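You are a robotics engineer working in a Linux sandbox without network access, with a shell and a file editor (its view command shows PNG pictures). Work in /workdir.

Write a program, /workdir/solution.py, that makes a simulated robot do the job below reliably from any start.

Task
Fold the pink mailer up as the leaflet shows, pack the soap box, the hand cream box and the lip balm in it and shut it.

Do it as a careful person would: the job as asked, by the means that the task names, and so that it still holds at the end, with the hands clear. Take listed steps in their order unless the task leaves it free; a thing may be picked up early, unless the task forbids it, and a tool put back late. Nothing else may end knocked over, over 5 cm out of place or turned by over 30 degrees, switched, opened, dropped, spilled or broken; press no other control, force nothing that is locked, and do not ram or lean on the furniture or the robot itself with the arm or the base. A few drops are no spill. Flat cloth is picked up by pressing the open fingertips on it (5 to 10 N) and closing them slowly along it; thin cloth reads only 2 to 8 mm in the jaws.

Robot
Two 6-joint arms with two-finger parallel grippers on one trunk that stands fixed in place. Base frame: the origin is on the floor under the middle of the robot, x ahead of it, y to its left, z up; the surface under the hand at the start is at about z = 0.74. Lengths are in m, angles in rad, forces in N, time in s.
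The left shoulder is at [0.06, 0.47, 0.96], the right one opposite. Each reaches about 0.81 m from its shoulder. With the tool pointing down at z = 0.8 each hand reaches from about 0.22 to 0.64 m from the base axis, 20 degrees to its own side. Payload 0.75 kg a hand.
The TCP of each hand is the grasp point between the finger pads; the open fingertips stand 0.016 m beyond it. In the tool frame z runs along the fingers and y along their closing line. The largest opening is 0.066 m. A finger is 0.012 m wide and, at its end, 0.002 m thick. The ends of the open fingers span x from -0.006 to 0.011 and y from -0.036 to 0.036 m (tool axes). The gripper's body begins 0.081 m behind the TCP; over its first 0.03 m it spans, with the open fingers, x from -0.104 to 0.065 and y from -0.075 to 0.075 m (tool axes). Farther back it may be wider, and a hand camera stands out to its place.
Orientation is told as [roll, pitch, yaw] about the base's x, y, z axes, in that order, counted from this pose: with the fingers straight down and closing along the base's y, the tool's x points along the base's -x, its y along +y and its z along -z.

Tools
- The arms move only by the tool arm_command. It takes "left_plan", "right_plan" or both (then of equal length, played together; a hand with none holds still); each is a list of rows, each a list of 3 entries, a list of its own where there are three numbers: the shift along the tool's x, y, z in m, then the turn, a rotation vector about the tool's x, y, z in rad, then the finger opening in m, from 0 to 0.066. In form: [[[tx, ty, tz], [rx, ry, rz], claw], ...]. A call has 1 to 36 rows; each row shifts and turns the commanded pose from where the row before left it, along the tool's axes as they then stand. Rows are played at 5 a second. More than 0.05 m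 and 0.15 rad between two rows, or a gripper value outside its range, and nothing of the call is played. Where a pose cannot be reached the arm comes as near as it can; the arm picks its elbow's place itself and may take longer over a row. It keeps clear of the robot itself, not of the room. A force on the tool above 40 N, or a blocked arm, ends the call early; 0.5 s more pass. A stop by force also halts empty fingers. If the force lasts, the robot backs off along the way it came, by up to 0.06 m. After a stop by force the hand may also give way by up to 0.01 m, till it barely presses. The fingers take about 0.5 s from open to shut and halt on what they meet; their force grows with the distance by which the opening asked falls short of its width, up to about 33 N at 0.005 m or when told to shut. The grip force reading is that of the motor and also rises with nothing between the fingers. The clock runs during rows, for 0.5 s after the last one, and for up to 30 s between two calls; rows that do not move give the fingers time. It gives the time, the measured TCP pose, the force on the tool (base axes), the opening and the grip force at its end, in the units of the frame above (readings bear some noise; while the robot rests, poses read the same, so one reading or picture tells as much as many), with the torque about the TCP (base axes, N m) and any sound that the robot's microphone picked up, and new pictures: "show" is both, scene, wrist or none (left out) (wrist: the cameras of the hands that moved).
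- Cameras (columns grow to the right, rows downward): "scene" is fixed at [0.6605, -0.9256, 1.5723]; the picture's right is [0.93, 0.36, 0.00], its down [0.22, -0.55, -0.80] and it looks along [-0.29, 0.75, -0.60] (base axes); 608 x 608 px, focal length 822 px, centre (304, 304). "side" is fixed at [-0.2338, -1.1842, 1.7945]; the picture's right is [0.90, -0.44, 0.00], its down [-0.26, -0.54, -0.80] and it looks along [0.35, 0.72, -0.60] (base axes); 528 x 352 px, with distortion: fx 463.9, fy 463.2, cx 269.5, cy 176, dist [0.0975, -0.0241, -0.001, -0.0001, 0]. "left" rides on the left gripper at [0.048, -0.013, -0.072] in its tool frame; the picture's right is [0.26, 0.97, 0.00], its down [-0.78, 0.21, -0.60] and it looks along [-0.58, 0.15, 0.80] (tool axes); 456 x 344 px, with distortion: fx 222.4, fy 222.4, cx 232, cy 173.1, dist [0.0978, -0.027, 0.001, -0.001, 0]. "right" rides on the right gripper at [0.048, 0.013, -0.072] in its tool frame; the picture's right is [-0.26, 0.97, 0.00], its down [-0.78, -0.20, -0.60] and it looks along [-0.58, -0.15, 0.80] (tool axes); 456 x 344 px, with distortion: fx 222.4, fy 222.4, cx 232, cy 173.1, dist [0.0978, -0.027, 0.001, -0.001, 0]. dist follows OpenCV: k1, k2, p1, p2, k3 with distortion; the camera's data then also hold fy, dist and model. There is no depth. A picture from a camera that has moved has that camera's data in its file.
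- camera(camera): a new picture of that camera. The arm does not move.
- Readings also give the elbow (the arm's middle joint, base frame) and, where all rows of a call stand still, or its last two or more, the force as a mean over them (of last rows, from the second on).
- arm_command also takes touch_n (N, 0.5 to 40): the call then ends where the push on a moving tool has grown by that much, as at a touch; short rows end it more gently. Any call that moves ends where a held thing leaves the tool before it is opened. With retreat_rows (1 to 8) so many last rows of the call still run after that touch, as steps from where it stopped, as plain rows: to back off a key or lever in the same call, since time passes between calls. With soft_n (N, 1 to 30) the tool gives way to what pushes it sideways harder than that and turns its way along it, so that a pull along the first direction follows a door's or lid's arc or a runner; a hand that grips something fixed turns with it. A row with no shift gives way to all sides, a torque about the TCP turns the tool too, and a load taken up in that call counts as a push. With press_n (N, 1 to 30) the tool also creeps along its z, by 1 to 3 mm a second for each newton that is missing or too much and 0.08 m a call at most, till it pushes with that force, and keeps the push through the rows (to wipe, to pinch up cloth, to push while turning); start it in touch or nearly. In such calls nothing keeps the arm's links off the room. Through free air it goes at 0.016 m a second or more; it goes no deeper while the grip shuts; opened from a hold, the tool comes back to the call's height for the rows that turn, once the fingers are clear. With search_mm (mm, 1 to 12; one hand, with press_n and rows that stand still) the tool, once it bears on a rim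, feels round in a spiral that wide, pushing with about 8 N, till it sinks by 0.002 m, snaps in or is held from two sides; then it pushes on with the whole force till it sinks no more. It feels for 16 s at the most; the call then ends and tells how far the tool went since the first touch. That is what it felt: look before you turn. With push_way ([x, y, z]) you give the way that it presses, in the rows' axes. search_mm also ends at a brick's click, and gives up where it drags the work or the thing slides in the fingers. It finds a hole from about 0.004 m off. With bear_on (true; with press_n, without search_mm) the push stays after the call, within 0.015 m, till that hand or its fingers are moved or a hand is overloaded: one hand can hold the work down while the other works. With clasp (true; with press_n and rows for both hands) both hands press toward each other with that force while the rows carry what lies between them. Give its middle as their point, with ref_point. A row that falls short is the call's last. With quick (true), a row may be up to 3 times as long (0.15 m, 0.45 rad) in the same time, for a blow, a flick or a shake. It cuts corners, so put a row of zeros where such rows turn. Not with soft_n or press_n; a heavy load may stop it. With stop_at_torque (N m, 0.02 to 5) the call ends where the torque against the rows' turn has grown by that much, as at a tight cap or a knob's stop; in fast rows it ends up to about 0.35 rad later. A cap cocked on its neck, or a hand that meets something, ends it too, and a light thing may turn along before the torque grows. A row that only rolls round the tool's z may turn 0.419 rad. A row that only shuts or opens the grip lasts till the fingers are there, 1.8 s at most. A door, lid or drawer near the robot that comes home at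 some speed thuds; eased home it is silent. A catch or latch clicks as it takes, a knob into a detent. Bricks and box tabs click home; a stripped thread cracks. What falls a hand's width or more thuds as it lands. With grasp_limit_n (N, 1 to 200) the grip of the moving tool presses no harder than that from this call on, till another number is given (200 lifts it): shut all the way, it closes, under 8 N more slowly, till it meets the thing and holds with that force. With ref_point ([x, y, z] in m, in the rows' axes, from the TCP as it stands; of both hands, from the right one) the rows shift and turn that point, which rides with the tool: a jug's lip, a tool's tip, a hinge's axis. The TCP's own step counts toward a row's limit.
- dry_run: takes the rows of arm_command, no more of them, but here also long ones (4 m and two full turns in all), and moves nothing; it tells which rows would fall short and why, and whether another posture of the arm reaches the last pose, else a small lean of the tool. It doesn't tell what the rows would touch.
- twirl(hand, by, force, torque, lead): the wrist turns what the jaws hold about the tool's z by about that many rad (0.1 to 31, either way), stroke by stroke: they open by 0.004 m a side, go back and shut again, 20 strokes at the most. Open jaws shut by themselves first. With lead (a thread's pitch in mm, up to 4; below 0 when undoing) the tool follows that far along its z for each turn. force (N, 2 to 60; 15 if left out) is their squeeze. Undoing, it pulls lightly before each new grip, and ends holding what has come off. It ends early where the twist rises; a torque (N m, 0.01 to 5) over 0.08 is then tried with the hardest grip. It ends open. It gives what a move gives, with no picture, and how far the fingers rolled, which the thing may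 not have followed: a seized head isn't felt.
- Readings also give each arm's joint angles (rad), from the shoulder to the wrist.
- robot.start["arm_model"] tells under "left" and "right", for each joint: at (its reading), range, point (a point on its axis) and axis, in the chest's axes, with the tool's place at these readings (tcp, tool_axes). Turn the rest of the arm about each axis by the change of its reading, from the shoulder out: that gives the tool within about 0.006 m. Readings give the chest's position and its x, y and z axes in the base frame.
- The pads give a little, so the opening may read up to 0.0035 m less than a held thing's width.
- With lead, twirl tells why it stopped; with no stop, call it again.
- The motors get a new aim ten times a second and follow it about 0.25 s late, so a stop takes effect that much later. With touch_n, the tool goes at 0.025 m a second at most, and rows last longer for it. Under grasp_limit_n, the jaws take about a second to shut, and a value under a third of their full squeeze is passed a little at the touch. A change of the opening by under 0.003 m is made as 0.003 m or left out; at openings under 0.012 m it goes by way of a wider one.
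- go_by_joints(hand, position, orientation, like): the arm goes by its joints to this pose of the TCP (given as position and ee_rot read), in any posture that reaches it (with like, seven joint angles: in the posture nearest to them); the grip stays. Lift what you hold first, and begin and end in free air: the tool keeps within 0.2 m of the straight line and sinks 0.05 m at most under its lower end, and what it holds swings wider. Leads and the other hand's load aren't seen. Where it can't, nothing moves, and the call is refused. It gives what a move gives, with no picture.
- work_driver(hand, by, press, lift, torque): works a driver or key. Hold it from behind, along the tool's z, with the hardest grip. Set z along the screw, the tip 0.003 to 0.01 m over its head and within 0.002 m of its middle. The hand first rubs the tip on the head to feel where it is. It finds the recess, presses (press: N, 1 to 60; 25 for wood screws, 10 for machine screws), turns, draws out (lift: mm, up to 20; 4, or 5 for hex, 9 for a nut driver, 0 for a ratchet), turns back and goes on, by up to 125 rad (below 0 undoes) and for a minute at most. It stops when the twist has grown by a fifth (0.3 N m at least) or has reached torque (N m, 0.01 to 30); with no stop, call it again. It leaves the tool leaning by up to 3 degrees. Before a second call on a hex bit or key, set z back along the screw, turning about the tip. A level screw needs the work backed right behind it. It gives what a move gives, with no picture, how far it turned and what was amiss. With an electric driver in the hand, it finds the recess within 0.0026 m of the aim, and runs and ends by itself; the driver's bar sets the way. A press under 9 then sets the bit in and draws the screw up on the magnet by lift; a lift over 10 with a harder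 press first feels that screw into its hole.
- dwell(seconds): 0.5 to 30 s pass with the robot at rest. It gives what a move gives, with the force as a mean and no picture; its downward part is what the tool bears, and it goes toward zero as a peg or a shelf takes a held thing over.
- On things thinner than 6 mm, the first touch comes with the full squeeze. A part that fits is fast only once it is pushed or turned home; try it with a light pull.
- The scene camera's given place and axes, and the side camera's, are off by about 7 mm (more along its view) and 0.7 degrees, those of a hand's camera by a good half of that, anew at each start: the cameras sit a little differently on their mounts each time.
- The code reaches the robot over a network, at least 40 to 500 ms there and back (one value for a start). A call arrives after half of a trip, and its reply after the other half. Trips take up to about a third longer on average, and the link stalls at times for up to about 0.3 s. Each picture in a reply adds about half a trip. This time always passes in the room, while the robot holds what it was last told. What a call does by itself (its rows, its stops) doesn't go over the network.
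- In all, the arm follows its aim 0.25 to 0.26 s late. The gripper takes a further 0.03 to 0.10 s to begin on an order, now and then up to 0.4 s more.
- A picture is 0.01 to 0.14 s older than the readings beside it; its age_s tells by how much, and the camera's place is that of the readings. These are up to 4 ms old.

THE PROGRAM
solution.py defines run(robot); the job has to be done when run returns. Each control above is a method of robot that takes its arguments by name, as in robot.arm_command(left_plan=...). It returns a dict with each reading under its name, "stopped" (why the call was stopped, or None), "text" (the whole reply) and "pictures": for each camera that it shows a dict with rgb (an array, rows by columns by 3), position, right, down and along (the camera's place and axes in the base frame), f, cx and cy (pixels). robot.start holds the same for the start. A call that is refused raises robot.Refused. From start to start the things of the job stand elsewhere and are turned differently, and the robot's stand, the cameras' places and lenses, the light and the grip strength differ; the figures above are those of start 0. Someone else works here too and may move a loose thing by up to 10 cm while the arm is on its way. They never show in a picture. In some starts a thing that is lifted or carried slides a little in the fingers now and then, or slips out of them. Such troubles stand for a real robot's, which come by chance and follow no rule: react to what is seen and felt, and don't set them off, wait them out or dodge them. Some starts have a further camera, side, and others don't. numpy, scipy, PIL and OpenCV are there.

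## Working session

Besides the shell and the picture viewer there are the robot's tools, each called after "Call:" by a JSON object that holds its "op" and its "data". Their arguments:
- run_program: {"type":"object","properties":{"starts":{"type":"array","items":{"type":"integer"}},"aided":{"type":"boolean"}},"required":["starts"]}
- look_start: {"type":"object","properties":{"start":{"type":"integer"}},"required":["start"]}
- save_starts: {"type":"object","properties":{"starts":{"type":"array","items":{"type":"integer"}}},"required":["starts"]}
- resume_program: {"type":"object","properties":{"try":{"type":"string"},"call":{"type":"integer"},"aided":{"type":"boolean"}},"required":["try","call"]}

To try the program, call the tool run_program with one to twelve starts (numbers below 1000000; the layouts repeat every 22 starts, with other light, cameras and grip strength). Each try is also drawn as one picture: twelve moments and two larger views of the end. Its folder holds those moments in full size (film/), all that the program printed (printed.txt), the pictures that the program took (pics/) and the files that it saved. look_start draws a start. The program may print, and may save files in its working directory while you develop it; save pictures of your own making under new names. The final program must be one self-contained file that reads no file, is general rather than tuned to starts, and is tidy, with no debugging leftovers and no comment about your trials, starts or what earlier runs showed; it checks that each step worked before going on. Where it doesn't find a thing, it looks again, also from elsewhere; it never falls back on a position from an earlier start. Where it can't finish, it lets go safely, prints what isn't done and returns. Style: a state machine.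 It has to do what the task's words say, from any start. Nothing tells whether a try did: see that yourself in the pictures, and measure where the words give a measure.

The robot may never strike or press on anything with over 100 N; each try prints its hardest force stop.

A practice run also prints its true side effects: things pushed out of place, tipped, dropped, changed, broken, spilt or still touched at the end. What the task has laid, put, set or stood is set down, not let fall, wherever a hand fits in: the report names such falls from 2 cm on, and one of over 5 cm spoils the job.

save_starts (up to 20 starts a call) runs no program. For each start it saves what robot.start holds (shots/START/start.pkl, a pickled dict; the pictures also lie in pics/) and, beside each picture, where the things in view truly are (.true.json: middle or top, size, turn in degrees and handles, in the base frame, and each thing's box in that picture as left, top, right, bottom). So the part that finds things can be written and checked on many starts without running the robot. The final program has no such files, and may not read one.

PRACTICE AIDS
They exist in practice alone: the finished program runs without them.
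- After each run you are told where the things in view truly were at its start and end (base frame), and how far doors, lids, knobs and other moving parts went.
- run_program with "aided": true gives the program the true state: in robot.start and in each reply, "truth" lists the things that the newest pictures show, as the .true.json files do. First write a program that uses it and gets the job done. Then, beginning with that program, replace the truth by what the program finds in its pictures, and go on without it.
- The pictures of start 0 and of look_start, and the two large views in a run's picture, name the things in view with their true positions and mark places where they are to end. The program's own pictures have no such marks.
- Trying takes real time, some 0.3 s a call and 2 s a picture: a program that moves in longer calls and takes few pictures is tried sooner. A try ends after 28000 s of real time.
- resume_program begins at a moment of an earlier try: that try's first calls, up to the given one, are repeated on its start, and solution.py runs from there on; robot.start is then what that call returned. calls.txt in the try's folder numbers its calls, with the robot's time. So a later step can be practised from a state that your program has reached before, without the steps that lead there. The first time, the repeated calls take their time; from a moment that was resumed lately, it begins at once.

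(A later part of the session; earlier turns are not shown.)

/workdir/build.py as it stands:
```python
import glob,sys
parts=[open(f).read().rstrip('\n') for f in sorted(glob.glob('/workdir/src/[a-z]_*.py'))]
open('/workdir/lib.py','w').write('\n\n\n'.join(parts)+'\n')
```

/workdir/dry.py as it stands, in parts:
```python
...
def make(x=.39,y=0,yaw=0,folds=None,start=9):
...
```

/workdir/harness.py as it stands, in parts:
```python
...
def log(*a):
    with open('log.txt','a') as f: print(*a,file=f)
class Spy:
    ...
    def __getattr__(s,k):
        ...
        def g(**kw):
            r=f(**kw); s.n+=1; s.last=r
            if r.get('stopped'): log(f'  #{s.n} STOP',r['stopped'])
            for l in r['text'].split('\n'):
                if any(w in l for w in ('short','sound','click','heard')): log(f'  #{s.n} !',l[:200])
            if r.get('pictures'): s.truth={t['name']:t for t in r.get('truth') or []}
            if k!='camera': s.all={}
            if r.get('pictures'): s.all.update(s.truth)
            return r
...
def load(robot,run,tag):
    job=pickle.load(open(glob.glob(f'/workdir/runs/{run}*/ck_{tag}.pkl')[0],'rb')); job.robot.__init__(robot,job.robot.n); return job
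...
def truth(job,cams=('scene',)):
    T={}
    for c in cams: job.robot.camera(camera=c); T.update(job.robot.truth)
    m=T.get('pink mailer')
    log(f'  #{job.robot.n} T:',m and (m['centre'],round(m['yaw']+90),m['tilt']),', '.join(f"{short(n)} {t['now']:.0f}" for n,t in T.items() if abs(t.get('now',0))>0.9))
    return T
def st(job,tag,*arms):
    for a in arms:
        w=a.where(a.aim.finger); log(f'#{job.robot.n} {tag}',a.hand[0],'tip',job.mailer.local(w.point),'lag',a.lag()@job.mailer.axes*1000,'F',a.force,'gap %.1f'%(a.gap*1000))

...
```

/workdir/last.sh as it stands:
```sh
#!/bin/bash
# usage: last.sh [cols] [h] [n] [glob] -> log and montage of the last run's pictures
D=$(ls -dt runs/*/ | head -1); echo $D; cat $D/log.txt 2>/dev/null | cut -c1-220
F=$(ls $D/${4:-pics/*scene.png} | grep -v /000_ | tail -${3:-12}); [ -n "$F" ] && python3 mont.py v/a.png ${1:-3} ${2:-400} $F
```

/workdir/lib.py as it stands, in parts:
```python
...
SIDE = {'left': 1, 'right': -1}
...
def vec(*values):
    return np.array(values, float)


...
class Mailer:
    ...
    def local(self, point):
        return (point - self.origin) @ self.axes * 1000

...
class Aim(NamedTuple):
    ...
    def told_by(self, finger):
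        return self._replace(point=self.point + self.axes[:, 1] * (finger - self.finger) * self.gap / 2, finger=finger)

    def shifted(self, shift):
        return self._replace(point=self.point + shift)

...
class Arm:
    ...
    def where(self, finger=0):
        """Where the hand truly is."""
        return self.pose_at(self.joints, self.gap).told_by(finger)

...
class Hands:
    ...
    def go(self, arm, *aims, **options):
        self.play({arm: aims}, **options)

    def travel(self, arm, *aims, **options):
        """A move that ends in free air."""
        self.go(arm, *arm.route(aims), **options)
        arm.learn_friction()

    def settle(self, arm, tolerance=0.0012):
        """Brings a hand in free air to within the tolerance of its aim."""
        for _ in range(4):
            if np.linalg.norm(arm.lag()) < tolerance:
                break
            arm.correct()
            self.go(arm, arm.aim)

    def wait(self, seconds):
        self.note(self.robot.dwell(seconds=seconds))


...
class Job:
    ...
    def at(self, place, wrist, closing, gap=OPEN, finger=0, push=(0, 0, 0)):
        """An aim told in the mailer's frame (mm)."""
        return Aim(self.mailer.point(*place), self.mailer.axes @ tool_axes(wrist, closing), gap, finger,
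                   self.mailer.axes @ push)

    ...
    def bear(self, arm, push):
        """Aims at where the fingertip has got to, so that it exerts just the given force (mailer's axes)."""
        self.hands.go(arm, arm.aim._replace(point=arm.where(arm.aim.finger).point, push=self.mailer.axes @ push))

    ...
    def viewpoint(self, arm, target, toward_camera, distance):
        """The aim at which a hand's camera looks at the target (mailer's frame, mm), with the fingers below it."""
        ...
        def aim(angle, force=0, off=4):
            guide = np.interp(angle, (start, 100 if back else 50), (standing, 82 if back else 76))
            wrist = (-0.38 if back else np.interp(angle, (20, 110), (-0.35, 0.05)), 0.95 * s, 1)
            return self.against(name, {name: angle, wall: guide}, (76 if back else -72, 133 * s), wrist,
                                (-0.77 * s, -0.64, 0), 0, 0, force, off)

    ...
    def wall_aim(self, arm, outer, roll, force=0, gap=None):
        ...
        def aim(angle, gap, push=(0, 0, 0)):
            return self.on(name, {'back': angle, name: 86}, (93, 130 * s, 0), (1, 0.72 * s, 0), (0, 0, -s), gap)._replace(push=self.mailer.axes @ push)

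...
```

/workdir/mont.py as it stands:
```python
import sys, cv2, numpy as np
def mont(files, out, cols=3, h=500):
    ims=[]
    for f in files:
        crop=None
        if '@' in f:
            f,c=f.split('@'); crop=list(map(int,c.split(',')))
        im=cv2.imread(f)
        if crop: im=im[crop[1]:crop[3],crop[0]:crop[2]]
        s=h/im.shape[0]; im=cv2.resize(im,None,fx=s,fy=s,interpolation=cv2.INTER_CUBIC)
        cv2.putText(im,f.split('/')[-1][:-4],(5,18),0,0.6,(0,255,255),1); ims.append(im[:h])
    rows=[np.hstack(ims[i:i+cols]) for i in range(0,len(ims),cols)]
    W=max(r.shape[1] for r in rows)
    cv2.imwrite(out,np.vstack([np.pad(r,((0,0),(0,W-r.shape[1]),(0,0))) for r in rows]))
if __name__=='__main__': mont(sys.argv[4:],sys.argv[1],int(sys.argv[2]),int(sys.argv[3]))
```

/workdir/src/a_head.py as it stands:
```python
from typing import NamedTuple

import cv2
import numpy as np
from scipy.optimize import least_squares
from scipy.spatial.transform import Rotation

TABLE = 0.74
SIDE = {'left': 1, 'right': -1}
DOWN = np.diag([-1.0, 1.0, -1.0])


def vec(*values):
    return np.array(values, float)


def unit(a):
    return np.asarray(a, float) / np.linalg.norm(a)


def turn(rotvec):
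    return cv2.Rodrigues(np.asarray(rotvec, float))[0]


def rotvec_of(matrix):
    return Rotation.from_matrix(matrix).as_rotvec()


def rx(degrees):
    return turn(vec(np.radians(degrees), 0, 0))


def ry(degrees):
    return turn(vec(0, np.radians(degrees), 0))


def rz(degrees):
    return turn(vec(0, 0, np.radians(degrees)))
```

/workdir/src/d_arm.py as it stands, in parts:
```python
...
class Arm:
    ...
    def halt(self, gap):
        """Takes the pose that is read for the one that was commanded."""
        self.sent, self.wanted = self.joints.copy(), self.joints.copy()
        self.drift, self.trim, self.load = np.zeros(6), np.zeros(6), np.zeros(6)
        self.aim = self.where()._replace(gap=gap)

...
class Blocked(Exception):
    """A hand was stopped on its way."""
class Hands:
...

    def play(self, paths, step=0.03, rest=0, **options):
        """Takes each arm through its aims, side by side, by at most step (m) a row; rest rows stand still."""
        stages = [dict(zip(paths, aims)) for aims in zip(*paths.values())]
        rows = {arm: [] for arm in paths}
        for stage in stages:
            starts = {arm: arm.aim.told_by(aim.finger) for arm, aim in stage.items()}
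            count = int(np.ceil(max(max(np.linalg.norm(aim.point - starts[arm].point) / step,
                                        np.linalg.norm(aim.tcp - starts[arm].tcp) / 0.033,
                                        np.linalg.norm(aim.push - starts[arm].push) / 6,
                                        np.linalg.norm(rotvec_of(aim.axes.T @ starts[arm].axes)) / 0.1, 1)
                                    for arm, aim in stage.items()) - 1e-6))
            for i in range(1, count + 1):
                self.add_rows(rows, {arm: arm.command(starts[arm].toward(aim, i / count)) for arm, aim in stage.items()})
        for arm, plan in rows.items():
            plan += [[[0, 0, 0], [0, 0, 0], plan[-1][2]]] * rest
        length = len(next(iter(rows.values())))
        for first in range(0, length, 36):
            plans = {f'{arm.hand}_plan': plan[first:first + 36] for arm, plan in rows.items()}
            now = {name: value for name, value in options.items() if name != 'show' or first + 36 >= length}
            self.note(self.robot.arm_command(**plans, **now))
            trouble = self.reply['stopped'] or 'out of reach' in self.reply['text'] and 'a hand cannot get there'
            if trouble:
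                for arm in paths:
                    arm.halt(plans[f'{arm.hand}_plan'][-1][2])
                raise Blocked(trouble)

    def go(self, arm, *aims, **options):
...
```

Call:
{"op": "resume_program", "data": {"try": "036_start9", "call": 258, "aided": true}}

```text
start 9: the program crashed; ended at 497 s after 23 calls; force stops 0; side effects: giveaway right back ear is still touched; giveaway left side is still touched; giveaway left inner is still touched; picture: runs/038_start9/film.png
truly, at the start (base frame, m): pink mailer middle [0.342, 0.004, 0.741], turned -90.0 degrees; soap box middle [0.456, -0.199, 0.748], turned -177.0 degrees; pink mailer inside top [0.346, 0.005, 0.743], turned -90.0 degrees; hand cream box middle [0.344, -0.295, 0.748], turned 63.0 degrees; lip balm middle [0.6, 0.242, 0.748], turned 17.0 degrees; caddy handle middle [0.375, -0.405, 0.812], turned -180.0 degrees; pink mailer left outer wall middle [0.342, 0.134, 0.741], turned to -0.0 degrees (shut 90.0, open 0.0); pink mailer left wall top middle [0.341, 0.169, 0.741], turned to 0.0 degrees (shut 90.0, open 0.0); pink mailer left front ear middle [0.255, 0.124, 0.741], turned to -0.0 degrees (shut 90.0, open 0.0); pink mailer left inner wall middle [0.341, 0.204, 0.741], turned to 0.0 degrees (shut 90.0, open 0.0); pink mailer left back ear middle [0.428, 0.125, 0.741], turned to 0.0 degrees (shut 90.0, open 0.0); pink mailer right inner wall middle [0.344, -0.195, 0.741], turned to 0.0 degrees (shut 90.0, open 0.0); pink mailer right wall top middle [0.343, -0.16, 0.741], turned to 0.0 degrees (shut 90.0, open 0.0); pink mailer front wall middle [0.255, 0.004, 0.741], turned to 0.0 degrees (shut 90.0, open 0.0); pink mailer right back ear middle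 [0.43, -0.115, 0.741], turned to 0.0 degrees (shut 90.0, open 0.0); pink mailer back wall middle [0.431, 0.005, 0.741], turned to -0.0 degrees (shut 90.0, open 0.0)
truly, at the end (base frame, m): pink mailer middle [0.395, 0.004, 0.742], turned -91.0 degrees; soap box middle [0.479, -0.202, 0.748], turned 177.0 degrees; pink mailer inside top [0.399, 0.004, 0.743], turned -91.0 degrees; hand cream box middle [0.344, -0.295, 0.748], turned 63.0 degrees; lip balm middle [0.6, 0.242, 0.748], turned 17.0 degrees; pink mailer left inner wall middle [0.396, 0.093, 0.776], turned to 106.5 degrees (shut 90.0, open 0.0); pink mailer left outer wall middle [0.396, 0.102, 0.773], turned to 89.6 degrees (shut 90.0, open 0.0); pink mailer right back ear middle [0.425, -0.093, 0.771], turned to 85.8 degrees (shut 90.0, open 0.0); pink mailer left wall top middle [0.396, 0.099, 0.806], turned to 67.8 degrees (shut 90.0, open 0.0); pink mailer left front ear middle [0.36, 0.099, 0.775], turned to 89.6 degrees (shut 90.0, open 0.0); pink mailer left back ear middle [0.427, 0.099, 0.771], turned to 89.5 degrees (shut 90.0, open 0.0); pink mailer right front ear middle [0.358, -0.091, 0.775], turned to 88.2 degrees (shut 90.0, open 0.0); pink mailer right outer wall middle [0.393, -0.126, 0.742], turned to 0.1 degrees (shut 90.0, open 0.0); pink mailer right lid wing middle [0.452, -0.107, 0.86], turned to 1.1 degrees (shut 90.0, open 0.0); pink mailer right wall top middle [0.393, -0.161, 0.742], turned to 0.3 degrees (shut 90.0, open 0.0); pink mailer left lid wing middle [0.451, 0.113, 0.86], turned to 9.1 degrees (shut 90.0, open 0.0)
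truly, parts that move: pink mailer left outer wall turns from 90 (shut) to 0 (open) degrees: -0 at the start, -0 to 91 on the way, 89.6 at the end; pink mailer left wall top turns from 90 (shut) to 0 (open) degrees: 0 at the start, -0.1 to 72.4 on the way, 67.8 at the end; pink mailer left front ear turns from 90 (shut) to 0 (open) degrees: -0 at the start, -0 to 94.7 on the way, 89.6 at the end; pink mailer left inner wall turns from 90 (shut) to 0 (open) degrees: 0 at the start, 0 to 106.5 on the way, 106.5 at the end; pink mailer left back ear turns from 90 (shut) to 0 (open) degrees: 0 at the start, 0 to 101.3 on the way, 89.5 at the end; pink mailer right inner wall turns from 90 (shut) to 0 (open) degrees: 0 at the start, 0 to 0 on the way, -0 at the end; pink mailer right wall top turns from 90 (shut) to 0 (open) degrees: 0 at the start, 0 to 0.3 on the way, 0.3 at the end; pink mailer front wall turns from 90 (shut) to 0 (open) degrees: 0 at the start, 0 to 81 on the way, 80.9 at the end
Traceback (most recent call last):
  File "solution.py", line 6, in run
    j.roll_wall(j.left); save(j,'rolled'); j.lock_wall(j.left); save(j,'locked')
    ~~~~~~~~~~~^^^^^^^^
  File "/workdir/lib.py", line 1047, in roll_wall
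    sweep((90, 162, 3, 0.024), (90, 174, 1, 0.014))
    ~~~~~^^^^^^^^^^^^^^^^^^^^^^^^^^^^^^^^^^^^^^^^^^
  File "/workdir/lib.py", line 1037, in sweep
    self.hands.go(arm, *[self.wall_aim(arm, *step) for step in steps], step=0.008)
    ~~~~~~~~~~~~~^^^^^^^^^^^^^^^^^^^^^^^^^^^^^^^^^^^^^^^^^^^^^^^^^^^^^^^^^^^^^^^^^
  File "/workdir/lib.py", line 581, in go
    self.play({arm: aims}, **options)
    ~~~~~~~~~^^^^^^^^^^^^^^^^^^^^^^^^
  File "/workdir/lib.py", line 578, in play
    raise Blocked(trouble)
lib.Blocked: stopped in row 4 (left hand): the held thing left the tool; the commanded pose is now the measured one
```

```bash
cd /workdir && ./last.sh 4 380 8 | tail -13
```

```text
runs/038_start9/
#262 wall (np.float64(90.0), 0, 2) l tip [ -3.8  99.8 116.8] lag [3.  1.8 0.6] F [-1.   2.6  0.4] gap 0.0
  #264 T: ([0.395, 0.004, 0.741], 0, 0) L.inner 7, R.front ear 88, L.top 8, R.back ear 81, front 81, back 69, L.outer 84, L.lid wing 10, L.back ear 87, L.front ear 93
#265 wall (89, 78, 4) l tip [-3.9 47.3 78.7] lag [3.8 3.6 3.3] F [ 0.4 -0.4  3.4] gap 55.1
  #267 T: ([0.395, 0.004, 0.741], 0, 0) L.inner 20, L.top 60, R.front ear 88, L.outer 91, L.front ear 94, R.back ear 81, L.back ear 101, front 81, back 69, L.lid wing 10
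#271 ear pinched r tip [ 37.1 -96.9  48.8] lag [-1.  -0.5 -1. ] F [-1.6 -1.3  0.6] gap 1.9
#272 upright r tip [ 18.6 -95.8  36.1] lag [ 2.9 -1.6  1.8] F [ 1.4  1.6 12.5] gap 2.2
  #274 T: ([0.395, 0.003, 0.741], -1, 0) L.inner 18, R.back ear 86, L.top 64, R.front ear 88, L.outer 90, L.front ear 93, L.back ear 90, L.lid wing -2, R.lid wing 1, lid -5
#275 wall (89, 120, 5) l tip [ 0.4 55.5 40.9] lag [-0.3 -2.3  6.1] F [-1.1 -0.5  2.7] gap 52.7
  #277 T: ([0.395, 0.003, 0.741], -1, 0) L.top 72, L.inner 57, L.outer 90, R.back ear 86, L.front ear 93, L.back ear 90, R.front ear 88, R.lid wing 1, L.lid wing 9, front 81
#278 wall (89, 150, 5) l tip [ 3.2 72.3 24. ] lag [-3.1 -4.4  3.7] F [ 0.2 -2.   1.8] gap 38.6
  #280 T: ([0.395, 0.003, 0.741], -1, 0) L.outer 89, L.inner 88, L.top 72, R.back ear 86, L.front ear 91, L.back ear 90, R.front ear 88, R.lid wing 1, L.lid wing 9
  #281 STOP stopped in row 4 (left hand): the held thing left the tool; the commanded pose is now the measured one
```

```bash
cd /workdir && tail -5 runs/038_start9/calls.txt | cut -c1-300; sed -n '/def lift_flap/,$p' src/f_job.py
```

```text
277 492.4 s camera
278 493.9 s arm_command
279 494.0 s camera
280 494.2 s camera
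281 496.6 s arm_command
    def lift_flap(self, arm):
        s, holder = arm.side, self.hands.other(arm)
        self.hold_base(holder, 22)
        self.lift_edge(arm, (0, 228.5 * s), (0, -s), 130, (0, 1, 0), 45)
        self.look([arm], 0.003, **{f'{arm.hand}_outer': (0, 45)})

    def wall_aim(self, arm, outer, roll, force=0, gap=None):
        s, hand = arm.side, arm.hand
        folds = {f'{hand} outer': outer, f'{hand} top': roll / 2, f'{hand} inner': roll / 2}
        stage = outer + roll
        wrist = (np.interp(stage, (110, 165), (0.05, -0.55)), s * np.interp(stage, (20, 70, 110, 150, 250), (0.5, 0.42, 0.3, 0.08, 0)), 1)
        edge = roll < 15
        aim = self.against(f'{hand} inner', folds, (0, s * (229 if edge else 214)), wrist, (0, 1, 0), 0, -s, force, np.interp(roll, (0, 90), (2, 0)))
        if gap is None:
            gap = np.clip((106 - s * self.mailer.local(aim.point)[1]) / 1000, 0, OPEN) if roll > 50 else 0
        return aim._replace(gap=gap, point=aim.point + aim.axes @ vec(0, 0.005 * s, 0.014) * edge)

    def right_back_wall(self, arm):
        s, name, start = arm.side, f'{arm.hand} back ear', self.mailer.folds['back']

        def aim(angle, gap, push=(0, 0, 0)):
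            return self.on(name, {'back': angle, name: 86}, (93, 130 * s, 0), (1, 0.72 * s, 0), (0, 0, -s), gap)._replace(push=self.mailer.axes @ push)

        around = aim(start, 0.036)
        self.hands.travel(arm, around.shifted(-0.06 * around.axes[:, 2]))
        self.hands.settle(arm, 0.002)
        self.hands.go(arm, around, step=0.012)
        self.hands.go(arm, aim(start, 0), rest=3)
        st(self, 'ear pinched', arm)
        self.hands.go(arm, *[aim(angle, 0, push) for angle, push in ((start + 4, (-2, 0, -6)), (90, (-2, 0, -10)))], step=0.003)
        self.mailer = self.mailer.folded({'back': 90})
        st(self, 'upright', arm)
        truth(self, ('scene', arm.hand))

    def roll_wall(self, arm):
        s, holder, hand = arm.side, self.hands.other(arm), arm.hand
        start = self.mailer.folds[f'{hand} outer']
        under = self.wall_aim(arm, start, 0)
        outside = under.shifted(self.mailer.axes @ vec(0, 0.012 * s, -0.003))
        self.hands.travel(arm, outside.shifted(vec(0, 0, 0.04)), outside)
        self.hands.settle(arm, 0.002)

        def sweep(*steps):
            self.hands.go(arm, *[self.wall_aim(arm, *step) for step in steps], step=0.008)
            st(self, f'wall {steps[-1]}', arm)
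            truth(self, ('scene', arm.hand))

        sweep(*[(angle, 0, 2) for angle in np.linspace(start, 90, 7)])
        sweep(*[(89, roll, 4) for roll in (15, 30, 45, 60, 78)])
        self.leave_base(holder)
        self.right_back_wall(holder)
        sweep(*[(89, roll, 5) for roll in (90, 105, 120)])
        sweep(*[(89, roll, 5) for roll in (135, 150)])
        sweep((90, 162, 3, 0.024), (90, 174, 1, 0.014))

    def lock_wall(self, arm):
        s, holder, hand = arm.side, self.hands.other(arm), arm.hand
        self.hands.go(arm, self.wall_aim(arm, 90, 180, 0, 0.009).told_by(0)._replace(gap=0), rest=6, grasp_limit_n=12)
        st(self, 'clamped', arm)
        truth(self, ('scene', arm.hand))
        for force in 8, 16, 24:
            self.bear(arm, (0, 0, -force))
            st(self, f'pushed {force}', arm)
            truth(self, ('scene', arm.hand))

    def leave_wall(self, arm):
        s, holder, hand = arm.side, self.hands.other(arm), arm.hand
        self.bear(arm, (0, 0, 0))
        self.hands.go(holder, holder.aim._replace(push=vec(0, 0, 0)), holder.aim._replace(push=vec(0, 0, 0), gap=0.03), rest=2)
        self.hands.go(holder, holder.aim.shifted(-0.07 * holder.aim.axes[:, 2]))
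        self.hands.go(arm, arm.aim._replace(gap=0.035), rest=2)
        self.mailer = self.mailer.folded({f'{hand} outer': 90, f'{hand} top': 90, f'{hand} inner': 90, f'{hand} front ear': 90, f'{hand} back ear': 90, 'front': 87, 'back': 85})
        self.hands.go(arm, arm.aim.shifted(-0.08 * arm.aim.axes[:, 2]))
        self.look_around(0.01, front=(75, 95), back=(70, 95), **{f'{hand}_outer': (80, 100)})
```

```bash
cd /workdir && python3 - <<'EOF'
p='src/d_arm.py'; s=open(p).read()
s=s.replace('''    def play(self, paths, step=0.03, rest=0, **options):
        """Takes each arm through its aims, side by side, by at most step (m) a row; rest rows stand still."""
        stages = [dict(zip(paths, aims)) for aims in zip(*paths.values())]
        rows = {arm: [] for arm in paths}
        for stage in stages:
''','''    def play(self, paths, step=0.03, rest=0, holding=False, **options):
        """Takes each arm through its aims, side by side, by at most step (m) a row; rest rows stand still.

        Unless a hand is holding something, card that slips out from between its fingers does not end the move.
        """
        stages = [dict(zip(paths, aims)) for aims in zip(*paths.values())]
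        rows, beginnings = {arm: [] for arm in paths}, []
        for stage in stages:
            beginnings.append(len(next(iter(rows.values()))))
''')
s=s.replace('''                    arm.halt(plans[f'{arm.hand}_plan'][-1][2])
                raise Blocked(trouble)
''','''                    arm.halt(arm.gap if arm.gap > 0.004 else 0)
                if holding or 'left the tool' not in trouble:
                    raise Blocked(trouble)
                row = re.search(r'row (\\d+)', trouble)
                stage = np.searchsorted(beginnings, first + (int(row[1]) if row else 36)) - 1
                return self.play({arm: aims[stage:] for arm, aims in paths.items()}, step, rest, **options)
''')
open(p,'w').write(s)
p='src/a_head.py'; s=open(p).read(); s=s.replace("from typing","import re\nfrom typing"); open(p,'w').write(s)
p='harness.py'; s=open(p).read()
s=s.replace("log(f'  #{s.n} STOP',r['stopped'])","log(f'  #{s.n} STOP',r['stopped'][:90],r.get('left_wrist_force'),r.get('right_wrist_force'))")
open(p,'w').write(s)
p='src/f_job.py'; s=open(p).read()
s=s.replace("""        st(self, 'clamped', arm)
        truth(self, ('scene', arm.hand))
        for force""","""        st(self, 'clamped', arm, holder)
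        truth(self, ('scene', arm.hand))
        for force""").replace("st(self, f'pushed {force}', arm)","st(self, f'pushed {force}', arm, holder)")
open(p,'w').write(s)
EOF
python3 build.py
```

```text
(no output)
```

Call:
{"op": "resume_program", "data": {"try": "036_start9", "call": 258, "aided": true}}

```text
start 9: the program ran to its end; ended at 503 s after 37 calls; force stops 0; side effects: giveaway is still touched; giveaway right back ear is still touched; giveaway left side is still touched; giveaway left inner is still touched; picture: runs/039_start9/film.png
truly, at the start (base frame, m): pink mailer middle [0.342, 0.004, 0.741], turned -90.0 degrees; soap box middle [0.456, -0.199, 0.748], turned -177.0 degrees; pink mailer inside top [0.346, 0.005, 0.743], turned -90.0 degrees; hand cream box middle [0.344, -0.295, 0.748], turned 63.0 degrees; lip balm middle [0.6, 0.242, 0.748], turned 17.0 degrees; caddy handle middle [0.375, -0.405, 0.812], turned -180.0 degrees; pink mailer left outer wall middle [0.342, 0.134, 0.741], turned to -0.0 degrees (shut 90.0, open 0.0); pink mailer left wall top middle [0.341, 0.169, 0.741], turned to 0.0 degrees (shut 90.0, open 0.0); pink mailer left front ear middle [0.255, 0.124, 0.741], turned to -0.0 degrees (shut 90.0, open 0.0); pink mailer left inner wall middle [0.341, 0.204, 0.741], turned to 0.0 degrees (shut 90.0, open 0.0); pink mailer left back ear middle [0.428, 0.125, 0.741], turned to 0.0 degrees (shut 90.0, open 0.0); pink mailer right inner wall middle [0.344, -0.195, 0.741], turned to 0.0 degrees (shut 90.0, open 0.0); pink mailer right wall top middle [0.343, -0.16, 0.741], turned to 0.0 degrees (shut 90.0, open 0.0); pink mailer front wall middle [0.255, 0.004, 0.741], turned to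 0.0 degrees (shut 90.0, open 0.0); pink mailer right back ear middle [0.43, -0.115, 0.741], turned to 0.0 degrees (shut 90.0, open 0.0); pink mailer back wall middle [0.431, 0.005, 0.741], turned to -0.0 degrees (shut 90.0, open 0.0)
truly, at the end (base frame, m): pink mailer middle [0.394, 0.003, 0.741], turned -91.0 degrees; soap box middle [0.479, -0.202, 0.748], turned 177.0 degrees; hand cream box middle [0.344, -0.295, 0.748], turned 63.0 degrees; lip balm middle [0.6, 0.242, 0.748], turned 17.0 degrees; pink mailer left outer wall middle [0.396, 0.102, 0.773], turned to 90.0 degrees (shut 90.0, open 0.0); pink mailer left inner wall middle [0.396, 0.095, 0.776], turned to 110.7 degrees (shut 90.0, open 0.0); pink mailer right back ear middle [0.423, -0.094, 0.771], turned to 85.5 degrees (shut 90.0, open 0.0); pink mailer left front ear middle [0.36, 0.099, 0.775], turned to 89.6 degrees (shut 90.0, open 0.0); pink mailer left back ear middle [0.426, 0.098, 0.771], turned to 89.6 degrees (shut 90.0, open 0.0); pink mailer left wall top middle [0.396, 0.098, 0.806], turned to 69.3 degrees (shut 90.0, open 0.0); pink mailer right front ear middle [0.357, -0.092, 0.775], turned to 88.2 degrees (shut 90.0, open 0.0); pink mailer right outer wall middle [0.392, -0.127, 0.742], turned to 0.0 degrees (shut 90.0, open 0.0); pink mailer right lid wing middle [0.45, -0.108, 0.86], turned to 1.1 degrees (shut 90.0, open 0.0); pink mailer right wall top middle [0.392, -0.161, 0.742], turned to 0.3 degrees (shut 90.0, open 0.0); pink mailer back wall middle [0.45, 0.003, 0.773], turned to 91.4 degrees (shut 90.0, open 0.0); pink mailer front wall middle [0.334, 0.004, 0.772], turned to 82.4 degrees (shut 90.0, open 0.0)
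truly, parts that move: pink mailer left outer wall turns from 90 (shut) to 0 (open) degrees: -0 at the start, -0 to 90 on the way, 90 at the end; pink mailer left wall top turns from 90 (shut) to 0 (open) degrees: 0 at the start, -0.1 to 75.3 on the way, 69.3 at the end; pink mailer left front ear turns from 90 (shut) to 0 (open) degrees: -0 at the start, -0 to 93.4 on the way, 89.6 at the end; pink mailer left inner wall turns from 90 (shut) to 0 (open) degrees: 0 at the start, 0 to 110.9 on the way, 110.7 at the end; pink mailer left back ear turns from 90 (shut) to 0 (open) degrees: 0 at the start, 0 to 100 on the way, 89.6 at the end; pink mailer right inner wall turns from 90 (shut) to 0 (open) degrees: 0 at the start, 0 to 0 on the way, -0 at the end; pink mailer right wall top turns from 90 (shut) to 0 (open) degrees: 0 at the start, 0 to 0.3 on the way, 0.3 at the end; pink mailer front wall turns from 90 (shut) to 0 (open) degrees: 0 at the start, 0 to 82.4 on the way, 82.4 at the end
```

```bash
cd /workdir && ./last.sh 4 380 8 | tail -20
```

```text
#275 wall (89, 120, 5) l tip [-1.1 57.1 39.5] lag [ 1.3 -3.7  7.4] F [-2.5 -0.2  2.7] gap 52.4
  #277 T: ([0.394, 0.003, 0.741], -1, 0) L.top 75, L.inner 56, L.outer 89, R.back ear 86, L.front ear 91, L.back ear 90, R.front ear 88, R.lid wing 1, L.lid wing 9, front 81
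#278 wall (89, 150, 5) l tip [ 2.8 72.5 24. ] lag [-2.6 -4.5  3.7] F [-0.8 -2.1  3.5] gap 38.3
  #280 T: ([0.394, 0.003, 0.741], -1, 0) L.outer 89, L.inner 86, L.top 74, R.back ear 86, L.front ear 90, L.back ear 90, R.front ear 88, R.lid wing 1, L.lid wing 9
#281 wall (90, 174, 1, 0.014) l tip [ 3.3 84.3 21.1] lag [-3.1  0.3 -1.6] F [ 1.6 -1.6  2.9] gap 15.1
  #283 T: ([0.394, 0.003, 0.741], -1, 0) L.inner 100, L.outer 89, R.back ear 86, L.top 73, L.front ear 90, L.back ear 90, R.front ear 88, R.lid wing 1, L.lid wing 9
== checkpoint rolled call 283 t=495.6
#284 clamped l tip [ 3.  94.8 20.2] lag [-2.9 -0.5 -1.4] F [2.8 0.1 2.9] gap 8.9
#284 clamped r tip [ 18.3 -95.5  36.4] lag [ 3.2 -2.   1.5] F [ 0.3  0.4 13.6] gap 1.9
  #286 T: ([0.394, 0.003, 0.741], -1, 0) L.inner 111, L.outer 90, R.back ear 86, L.top 69, L.front ear 90, L.back ear 90, R.front ear 88, R.lid wing 1, L.lid wing 9, back 91
#287 pushed 8 l tip [ 3.  94.6 20.3] lag [-0.   0.3 -0.1] F [-0.8  1.1 13.5] gap 8.6
#287 pushed 8 r tip [ 18.3 -95.5  36.4] lag [ 3.2 -2.   1.5] F [ 3.1  0.8 11.2] gap 1.9
  #289 T: ([0.394, 0.003, 0.741], -1, 0) L.inner 111, L.outer 90, R.back ear 86, L.top 69, L.front ear 90, L.back ear 90, R.front ear 88, R.lid wing 1, L.lid wing 9, back 91
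#290 pushed 16 l tip [ 2.8 94.9 16.1] lag [ 0.2 -0.3  4.2] F [ 1.9 -1.4 15.1] gap 9.2
#290 pushed 16 r tip [ 18.3 -95.5  36.4] lag [ 3.2 -2.   1.5] F [ 0.1  0.9 13.6] gap 1.9
  #292 T: ([0.394, 0.003, 0.741], -1, 0) L.outer 90, L.inner 111, R.back ear 86, L.front ear 90, L.back ear 90, L.top 69, R.front ear 88, R.lid wing 1, L.lid wing 9, back 91
#293 pushed 24 l tip [ 1.1 95.3  5.7] lag [ 1.5 -0.4 10.4] F [ 2.6 -5.2 16.1] gap 8.9
#293 pushed 24 r tip [ 18.3 -95.5  36.4] lag [ 3.2 -2.   1.5] F [ 0.4  0.4 11.7] gap 1.9
  #295 T: ([0.394, 0.003, 0.741], -1, 0) L.outer 90, L.inner 111, R.back ear 86, L.front ear 90, L.back ear 90, L.top 69, R.front ear 88, R.lid wing 1, back 91, front 82
== checkpoint locked call 295 t=502.9
```

```bash
cd /workdir && cat > solution.py <<'EOF'
import sys; sys.path.insert(0,'/workdir')
from lib import *
from harness import *
def run(robot):
    j=load(robot,'039','rolled'); H=j.hands; L,R=j.left,j.right
    H.go(L, j.wall_aim(L, 90, 180, 0, 0.009).told_by(0)._replace(gap=0), rest=6, grasp_limit_n=200)
    truth(j,('scene','left'))
    H.go(R, R.aim._replace(push=vec(0,0,0)), R.aim._replace(push=vec(0,0,0),gap=.03), rest=2)
    H.go(R, R.aim.shifted(-0.07*R.aim.axes[:,2]))
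    truth(j,('scene','left'))
    A=lambda u,w,f=0:j.at((u,-60,w),(-.6,-.05,1),(0,1,0),0,0,(f,0,-f*.3))
    H.travel(R,A(-85,100),A(-80,48)); H.settle(R,.002)
    for u,f in((-66,4),(-61,7),(-60,11)):
        H.go(R,A(u,48,f),step=.004,rest=3); st(j,f'push {f}',R,L); truth(j,('scene','left'))
    H.go(L,L.aim._replace(gap=0),rest=6,grasp_limit_n=8); st(j,'light',L); truth(j,('scene','left'))
    j.bear(L,(0,0,-14)); st(j,'down',L); truth(j,('scene','left'))
EOF
```

```text
(no output)
```

Call:
{"op": "resume_program", "data": {"try": "039_start9", "call": 283, "aided": true}}

```text
start 9: the program ran to its end; ended at 515 s after 23 calls; force stops 0; side effects: giveaway front is still touched; giveaway left side is still touched; giveaway left inner is still touched; picture: runs/040_start9/film.png
truly, at the start (base frame, m): pink mailer middle [0.342, 0.004, 0.741], turned -90.0 degrees; soap box middle [0.456, -0.199, 0.748], turned -177.0 degrees; pink mailer inside top [0.346, 0.005, 0.743], turned -90.0 degrees; hand cream box middle [0.344, -0.295, 0.748], turned 63.0 degrees; lip balm middle [0.6, 0.242, 0.748], turned 17.0 degrees; caddy handle middle [0.375, -0.405, 0.812], turned -180.0 degrees; pink mailer left outer wall middle [0.342, 0.134, 0.741], turned to -0.0 degrees (shut 90.0, open 0.0); pink mailer left wall top middle [0.341, 0.169, 0.741], turned to 0.0 degrees (shut 90.0, open 0.0); pink mailer left front ear middle [0.255, 0.124, 0.741], turned to -0.0 degrees (shut 90.0, open 0.0); pink mailer left inner wall middle [0.341, 0.204, 0.741], turned to 0.0 degrees (shut 90.0, open 0.0); pink mailer left back ear middle [0.428, 0.125, 0.741], turned to 0.0 degrees (shut 90.0, open 0.0); pink mailer right inner wall middle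 [0.344, -0.195, 0.741], turned to 0.0 degrees (shut 90.0, open 0.0); pink mailer right wall top middle [0.343, -0.16, 0.741], turned to 0.0 degrees (shut 90.0, open 0.0); pink mailer front wall middle [0.255, 0.004, 0.741], turned to 0.0 degrees (shut 90.0, open 0.0); pink mailer right back ear middle [0.43, -0.115, 0.741], turned to 0.0 degrees (shut 90.0, open 0.0); pink mailer back wall middle [0.431, 0.005, 0.741], turned to -0.0 degrees (shut 90.0, open 0.0)
truly, at the end (base frame, m): pink mailer middle [0.41, 0.004, 0.742], turned -82.0 degrees; soap box middle [0.523, -0.189, 0.748], turned -175.0 degrees; hand cream box middle [0.344, -0.295, 0.748], turned 63.0 degrees; lip balm middle [0.6, 0.242, 0.748], turned 17.0 degrees; pink mailer left outer wall middle [0.396, 0.102, 0.773], turned to 90.0 degrees (shut 90.0, open 0.0); pink mailer left inner wall middle [0.397, 0.096, 0.776], turned to 111.2 degrees (shut 90.0, open 0.0); pink mailer left front ear middle [0.365, 0.094, 0.772], turned to 89.6 degrees (shut 90.0, open 0.0); pink mailer left back ear middle [0.427, 0.103, 0.771], turned to 89.6 degrees (shut 90.0, open 0.0); pink mailer left wall top middle [0.397, 0.098, 0.806], turned to 68.8 degrees (shut 90.0, open 0.0); pink mailer right front ear middle [0.391, -0.095, 0.772], turned to 88.2 degrees (shut 90.0, open 0.0); pink mailer front wall middle [0.353, -0.003, 0.773], turned to 89.7 degrees (shut 90.0, open 0.0); pink mailer left lid wing middle [0.449, 0.121, 0.86], turned to 9.1 degrees (shut 90.0, open 0.0); pink mailer right back ear middle [0.454, -0.089, 0.771], turned to 81.2 degrees (shut 90.0, open 0.0); pink mailer back wall middle [0.465, 0.012, 0.773], turned to 91.3 degrees (shut 90.0, open 0.0); pink mailer right outer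 wall middle [0.427, -0.124, 0.742], turned to -0.0 degrees (shut 90.0, open 0.0); pink mailer right wall top middle [0.432, -0.159, 0.742], turned to 0.3 degrees (shut 90.0, open 0.0)
truly, parts that move: pink mailer left outer wall turns from 90 (shut) to 0 (open) degrees: -0 at the start, -0 to 90 on the way, 90 at the end; pink mailer left wall top turns from 90 (shut) to 0 (open) degrees: 0 at the start, -0.1 to 75.3 on the way, 68.8 at the end; pink mailer left front ear turns from 90 (shut) to 0 (open) degrees: -0 at the start, -0 to 93.4 on the way, 89.6 at the end; pink mailer left inner wall turns from 90 (shut) to 0 (open) degrees: 0 at the start, 0 to 111.4 on the way, 111.2 at the end; pink mailer left back ear turns from 90 (shut) to 0 (open) degrees: 0 at the start, 0 to 100 on the way, 89.6 at the end; pink mailer right inner wall turns from 90 (shut) to 0 (open) degrees: 0 at the start, 0 to 0 on the way, -0 at the end; pink mailer right wall top turns from 90 (shut) to 0 (open) degrees: 0 at the start, 0 to 0.3 on the way, 0.3 at the end; pink mailer front wall turns from 90 (shut) to 0 (open) degrees: 0 at the start, 0 to 90.5 on the way, 89.7 at the end
```

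```bash
cd /workdir && ./last.sh 4 380 8 | tail -20
```

```text
runs/040_start9/
  #286 T: ([0.394, 0.003, 0.741], -1, 0) L.inner 111, L.outer 90, R.back ear 86, L.top 69, L.front ear 90, L.back ear 90, R.front ear 88, R.lid wing 1, L.lid wing 9
  #290 T: ([0.395, 0.002, 0.741], 0, 0) L.inner 111, L.outer 90, L.top 69, L.front ear 90, L.back ear 90, R.front ear 88, R.lid wing 1, R.back ear 81, L.lid wing 9, front 82, back 91
#292 push 4 r tip [-59.9 -64.2  48.2] lag [-6.1  4.1 -0.2] F [-1.6 -2.   0.8] gap 0.0
#292 push 4 l tip [ 2.7 93.5 20.7] lag [-2.6  0.8 -1.9] F [ 2.3 -2.2  0.4] gap 8.6
  #294 T: ([0.398, 0.002, 0.741], 2, 0) L.inner 111, L.outer 90, L.top 69, L.front ear 90, L.back ear 90, R.front ear 88, front 88, L.lid wing 9, back 91, R.back ear 81
#295 push 7 r tip [-51.1 -66.7  48.7] lag [-9.7  6.5 -0.7] F [-3.3 -1.   0.8] gap 0.0
#295 push 7 l tip [ 2.5 93.5 20.6] lag [-2.4  0.8 -1.8] F [ 1.4 -0.7  0.4] gap 8.9
  #297 T: ([0.403, 0.002, 0.742], 4, 0) L.inner 111, L.outer 90, L.front ear 90, L.top 69, L.back ear 90, R.front ear 88, front 90, L.lid wing 9, R.back ear 81, back 91
#298 push 11 r tip [-42.3 -72.5  47.5] lag [-17.5  12.    0.5] F [-3.  -1.9  1.5] gap 0.0
#298 push 11 l tip [ 3.1 93.8 20.7] lag [-3.   0.5 -1.9] F [ 2.7 -2.8 -0.7] gap 9.5
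  #300 T: ([0.408, 0.003, 0.742], 7, 0) L.inner 111, L.outer 90, L.front ear 90, L.top 69, L.back ear 90, R.front ear 88, front 90, L.lid wing 9, R.back ear 81, back 91
#301 light l tip [ 3.3 93.1 20.8] lag [-3.2  1.1 -2. ] F [ 2.4 -1.  -0.1] gap 10.0
  #303 T: ([0.409, 0.003, 0.742], 7, 0) L.inner 111, L.outer 90, L.front ear 90, L.top 69, L.back ear 90, R.front ear 88, front 90, L.lid wing 9, R.back ear 81, back 91
#304 down l tip [ 3.1 95.3 15.1] lag [ 0.  -2.   5.7] F [ 2.2 -4.1 11.9] gap 10.3
  #306 T: ([0.41, 0.004, 0.742], 8, 0) L.outer 90, L.inner 111, L.front ear 90, L.back ear 90, L.top 69, R.front ear 88, front 90, L.lid wing 9, R.back ear 81, back 91
```

```bash
cd /workdir && cat > solution.py <<'EOF'
import sys; sys.path.insert(0,'/workdir')
from lib import *
from harness import *
def run(robot):
    j=load(robot,'039','rolled'); H=j.hands; L,R=j.left,j.right
    def T(tag):
        j.robot.camera(camera='left'); t=dict(j.robot.truth); j.robot.camera(camera='scene'); t.update(j.robot.truth)
        a=[t.get('pink mailer '+n,{}).get('now',np.nan) for n in('left outer wall','left wall top','left inner wall','front wall')]
        log(j.robot.n,tag,np.array(a),'roll %.1f'%(a[1]+a[2]),'gap %.1f'%(L.gap*1e3),'grip',H.reply['left_grasp_force'],'F',L.force,'w %.1f'%j.mailer.local(L.aim.point)[2])
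    T('start')
    A=j.wall_aim(L,90,180,0,0.009).told_by(0)
    for f in (2,4,5.5,7,8.5,10):
        H.go(L,A._replace(gap=0),rest=10,grasp_limit_n=f); T(f'limit {f}')
    for f in (6,4,2,1):
        H.go(L,A._replace(gap=0),rest=10,grasp_limit_n=f); T(f'limit {f}')
    for g in (.012,.015,.018):
        H.go(L,A._replace(gap=g),rest=10,grasp_limit_n=200); T(f'gap {g}')
EOF
```

```text
(no output)
```

Call:
{"op": "resume_program", "data": {"try": "039_start9", "call": 283, "aided": true}}

```text
start 9: the program ran to its end; ended at 539 s after 41 calls; force stops 0; side effects: giveaway right back ear is still touched; giveaway left inner is still touched; picture: runs/041_start9/film.png
truly, at the start (base frame, m): pink mailer middle [0.342, 0.004, 0.741], turned -90.0 degrees; soap box middle [0.456, -0.199, 0.748], turned -177.0 degrees; pink mailer inside top [0.346, 0.005, 0.743], turned -90.0 degrees; hand cream box middle [0.344, -0.295, 0.748], turned 63.0 degrees; lip balm middle [0.6, 0.242, 0.748], turned 17.0 degrees; caddy handle middle [0.375, -0.405, 0.812], turned -180.0 degrees; pink mailer left outer wall middle [0.342, 0.134, 0.741], turned to -0.0 degrees (shut 90.0, open 0.0); pink mailer left wall top middle [0.341, 0.169, 0.741], turned to 0.0 degrees (shut 90.0, open 0.0); pink mailer left front ear middle [0.255, 0.124, 0.741], turned to -0.0 degrees (shut 90.0, open 0.0); pink mailer left inner wall middle [0.341, 0.204, 0.741], turned to 0.0 degrees (shut 90.0, open 0.0); pink mailer left back ear middle [0.428, 0.125, 0.741], turned to 0.0 degrees (shut 90.0, open 0.0); pink mailer right inner wall middle [0.344, -0.195, 0.741], turned to 0.0 degrees (shut 90.0, open 0.0); pink mailer right wall top middle [0.343,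 -0.16, 0.741], turned to 0.0 degrees (shut 90.0, open 0.0); pink mailer front wall middle [0.255, 0.004, 0.741], turned to 0.0 degrees (shut 90.0, open 0.0); pink mailer right back ear middle [0.43, -0.115, 0.741], turned to 0.0 degrees (shut 90.0, open 0.0); pink mailer back wall middle [0.431, 0.005, 0.741], turned to -0.0 degrees (shut 90.0, open 0.0)
truly, at the end (base frame, m): pink mailer middle [0.394, 0.003, 0.741], turned -91.0 degrees; soap box middle [0.479, -0.202, 0.748], turned 177.0 degrees; hand cream box middle [0.344, -0.295, 0.748], turned 63.0 degrees; lip balm middle [0.6, 0.242, 0.748], turned 17.0 degrees; pink mailer left inner wall middle [0.395, 0.092, 0.776], turned to 105.6 degrees (shut 90.0, open 0.0); pink mailer left outer wall middle [0.395, 0.102, 0.773], turned to 89.5 degrees (shut 90.0, open 0.0); pink mailer right back ear middle [0.423, -0.094, 0.771], turned to 85.7 degrees (shut 90.0, open 0.0); pink mailer left front ear middle [0.36, 0.099, 0.775], turned to 89.6 degrees (shut 90.0, open 0.0); pink mailer left wall top middle [0.395, 0.099, 0.806], turned to 67.0 degrees (shut 90.0, open 0.0); pink mailer right front ear middle [0.357, -0.092, 0.775], turned to 88.2 degrees (shut 90.0, open 0.0); pink mailer right outer wall middle [0.392, -0.127, 0.742], turned to 0.0 degrees (shut 90.0, open 0.0); pink mailer right lid wing middle [0.45, -0.108, 0.86], turned to 1.1 degrees (shut 90.0, open 0.0); pink mailer right wall top middle [0.392, -0.162, 0.742], turned to 0.3 degrees (shut 90.0, open 0.0); pink mailer left lid wing middle [0.45, 0.112, 0.86], turned to 9.1 degrees (shut 90.0, open 0.0); pink mailer back wall middle [0.45, 0.003, 0.773], turned to 91.4 degrees (shut 90.0, open 0.0); pink mailer front wall middle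 [0.333, 0.004, 0.772], turned to 82.4 degrees (shut 90.0, open 0.0)
truly, parts that move: pink mailer left outer wall turns from 90 (shut) to 0 (open) degrees: -0 at the start, -0 to 90 on the way, 89.5 at the end; pink mailer left wall top turns from 90 (shut) to 0 (open) degrees: 0 at the start, 0 to 72.6 on the way, 67 at the end; pink mailer left front ear turns from 90 (shut) to 0 (open) degrees: -0 at the start, -0 to 89.8 on the way, 89.6 at the end; pink mailer left inner wall turns from 90 (shut) to 0 (open) degrees: 0 at the start, 0 to 111.1 on the way, 105.6 at the end; pink mailer left back ear turns from 90 (shut) to 0 (open) degrees: 0 at the start, 0 to 0 on the way, 0 at the end; pink mailer right inner wall turns from 90 (shut) to 0 (open) degrees: 0 at the start, 0 to 0 on the way, 0 at the end; pink mailer right wall top turns from 90 (shut) to 0 (open) degrees: 0 at the start, 0 to 0.3 on the way, 0.3 at the end; pink mailer front wall turns from 90 (shut) to 0 (open) degrees: 0 at the start, 0 to 82.4 on the way, 82.4 at the end
```

```bash
cd /workdir && ./last.sh 4 380 8 | tail -20
```

```text
runs/041_start9/
285 start [ 89.4  72.5 100.6  81.7] roll 173.1 gap 15.1 grip 6.3 F [ 1.6 -1.6  2.9] w 19.6
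288 limit 2 [ 89.4  72.2 101.1  82.1] roll 173.3 gap 14.9 grip 2.4 F [ 3.  -2.4  1. ] w 18.8
291 limit 4 [ 89.5  71.7 102.   82.1] roll 173.7 gap 14.3 grip 3.4 F [ 0.9 -0.8  0.2] w 18.8
294 limit 5.5 [ 89.5  71.1 103.2  82.2] roll 174.3 gap 13.8 grip 5.0 F [ 2.  -0.9  3.4] w 18.8
297 limit 7 [ 89.9  69.4 108.7  82.2] roll 178.1 gap 10.8 grip 5.3 F [ 3.  -1.2  0.8] w 18.8
300 limit 8.5 [ 90.   69.2 110.8  82.4] roll 180.0 gap 8.9 grip 8.2 F [0.3 0.2 0.2] w 18.8
303 limit 10 [ 90.   69.1 110.9  82.4] roll 180.0 gap 8.9 grip 10.3 F [-1.   1.4  1.4] w 18.8
306 limit 6 [ 90.   69.1 110.9  82.4] roll 180.0 gap 8.9 grip 6.6 F [ 0.  -0.1  1.2] w 18.8
309 limit 4 [ 90.   69.  111.   82.4] roll 180.0 gap 9.2 grip 4.6 F [0.3 0.7 0.4] w 18.8
312 limit 2 [ 90.   68.9 111.1  82.4] roll 180.0 gap 9.2 grip 3.1 F [ 1.1 -0.2  0.3] w 18.8
315 limit 1 [ 90.   68.9 111.1  82.4] roll 180.0 gap 9.2 grip 2.7 F [0.6 0.4 0.1] w 18.8
318 gap 0.012 [ 89.8  67.3 108.1  82.4] roll 175.4 gap 13.2 grip 0.9 F [ 0.  -1.6 -0.6] w 18.8
321 gap 0.015 [ 89.7  67.3 108.1  82.4] roll 175.4 gap 13.2 grip 0.4 F [ 1.1 -1.2 -0.2] w 18.8
324 gap 0.018 [ 89.5  67.  105.6  82.4] roll 172.6 gap 18.6 grip 0.4 F [ 0.2 -1.3  0.1] w 18.8
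```

```bash
cd /workdir && cat >> harness.py <<'EOF'
def wall(j,tag,arm):
    j.robot.camera(camera=arm.hand); t=dict(j.robot.truth); j.robot.camera(camera='scene'); t.update(j.robot.truth); h=arm.hand
    a=[t.get('pink mailer '+n,{}).get('now',np.nan) for n in(h+' outer wall',h+' wall top',h+' inner wall','front wall','back wall')]
    log(j.robot.n,tag,np.array(a),'roll %.1f'%(a[1]+a[2]),'gap %.1f'%(arm.gap*1e3),'grip',j.hands.reply[h+'_grasp_force'],'F',arm.force,'tip',j.mailer.local(arm.where(arm.aim.finger).point))
EOF
cat > solution.py <<'EOF'
import sys; sys.path.insert(0,'/workdir')
from lib import *
from harness import *
def run(robot):
    j=load(robot,'039','rolled'); H=j.hands; L,R=j.left,j.right
    A=j.wall_aim(L,90,180,0,0.009).told_by(0)
    H.go(L,A._replace(gap=0),rest=8,grasp_limit_n=26); wall(j,'clamp',L)
    H.go(R, R.aim._replace(push=vec(0,0,0)), R.aim._replace(push=vec(0,0,0),gap=.03), rest=2)
    H.go(R, R.aim.shifted(-0.07*R.aim.axes[:,2]))
    H.travel(R,j.viewpoint(R,(20,90,5),(-.35,-1,.95),215)); j.robot.camera(camera='right')
    for f in (14,22,28,33):
        j.bear(L,(0,0,-f)); H.wait(1); wall(j,f'down {f}',L)
    j.robot.camera(camera='right')
EOF
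python3 - <<'EOF'
import dry,clear,lib; from lib import *
F={'back':90,'lid':-3,'left wing':10,'front':81,'left outer':90,'left top':90,'left inner':90}|{f'{h} {w} ear':88 for h in SIDE for w in('front','back')}
j=dry.make(y=.005,folds=F); L,R=j.left,j.right
j.hands.travel(L,j.wall_aim(L,90,180,0,.009)); dry.VERB=1
j.hands.travel(R,j.viewpoint(R,(20,90,5),(-.35,-1,.95),215)); print(j.mailer.local(R.aim.point))
EOF
```

```text
<module>:4 l  [ 58.  37.  99. -44.  36.  92.]  f+|L.outer -1, f+tip|L.outer -1, f-|L.inner 0, f+|L.top 1, f+|L.front ear 1
<module>:5 r  [ 55.  44.  67.   4.  58. -32.]  rail|lid -0, f+|hand 2, rail|tuck 2, brk|hand 6, f+tip|hand 12
[-12.  -2.  72.]
```

```bash
cd /workdir && sed -i 's/H.travel(R,j.viewpoint(R,(20,90,5),(-.35,-1,.95),215))/H.travel(R,j.viewpoint(R,(0,90,5),(-.22,-1,.8),270))/' solution.py && python3 - <<'EOF'
import dry,clear,lib; from lib import *
F={'back':90,'lid':-3,'left wing':10,'front':81,'left outer':90,'left top':90,'left inner':90}|{f'{h} {w} ear':88 for h in SIDE for w in('front','back')}
j=dry.make(y=.005,folds=F); L,R=j.left,j.right
j.hands.travel(L,j.wall_aim(L,90,180,0,.009)); dry.VERB=1
j.hands.travel(R,j.viewpoint(R,(0,90,5),(-.22,-1,.8),270)); print(j.mailer.local(R.aim.point))
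EOF
```

```text
<module>:4 l  [ 58.  37.  99. -44.  36.  92.]  f+|L.outer -1, f+tip|L.outer -1, f-|L.inner 0, f+|L.top 1, f+|L.front ear 1
<module>:5 r  [ 52.  31.  87.   9.  48. -45.]  
[-31. -51.  99.]
```

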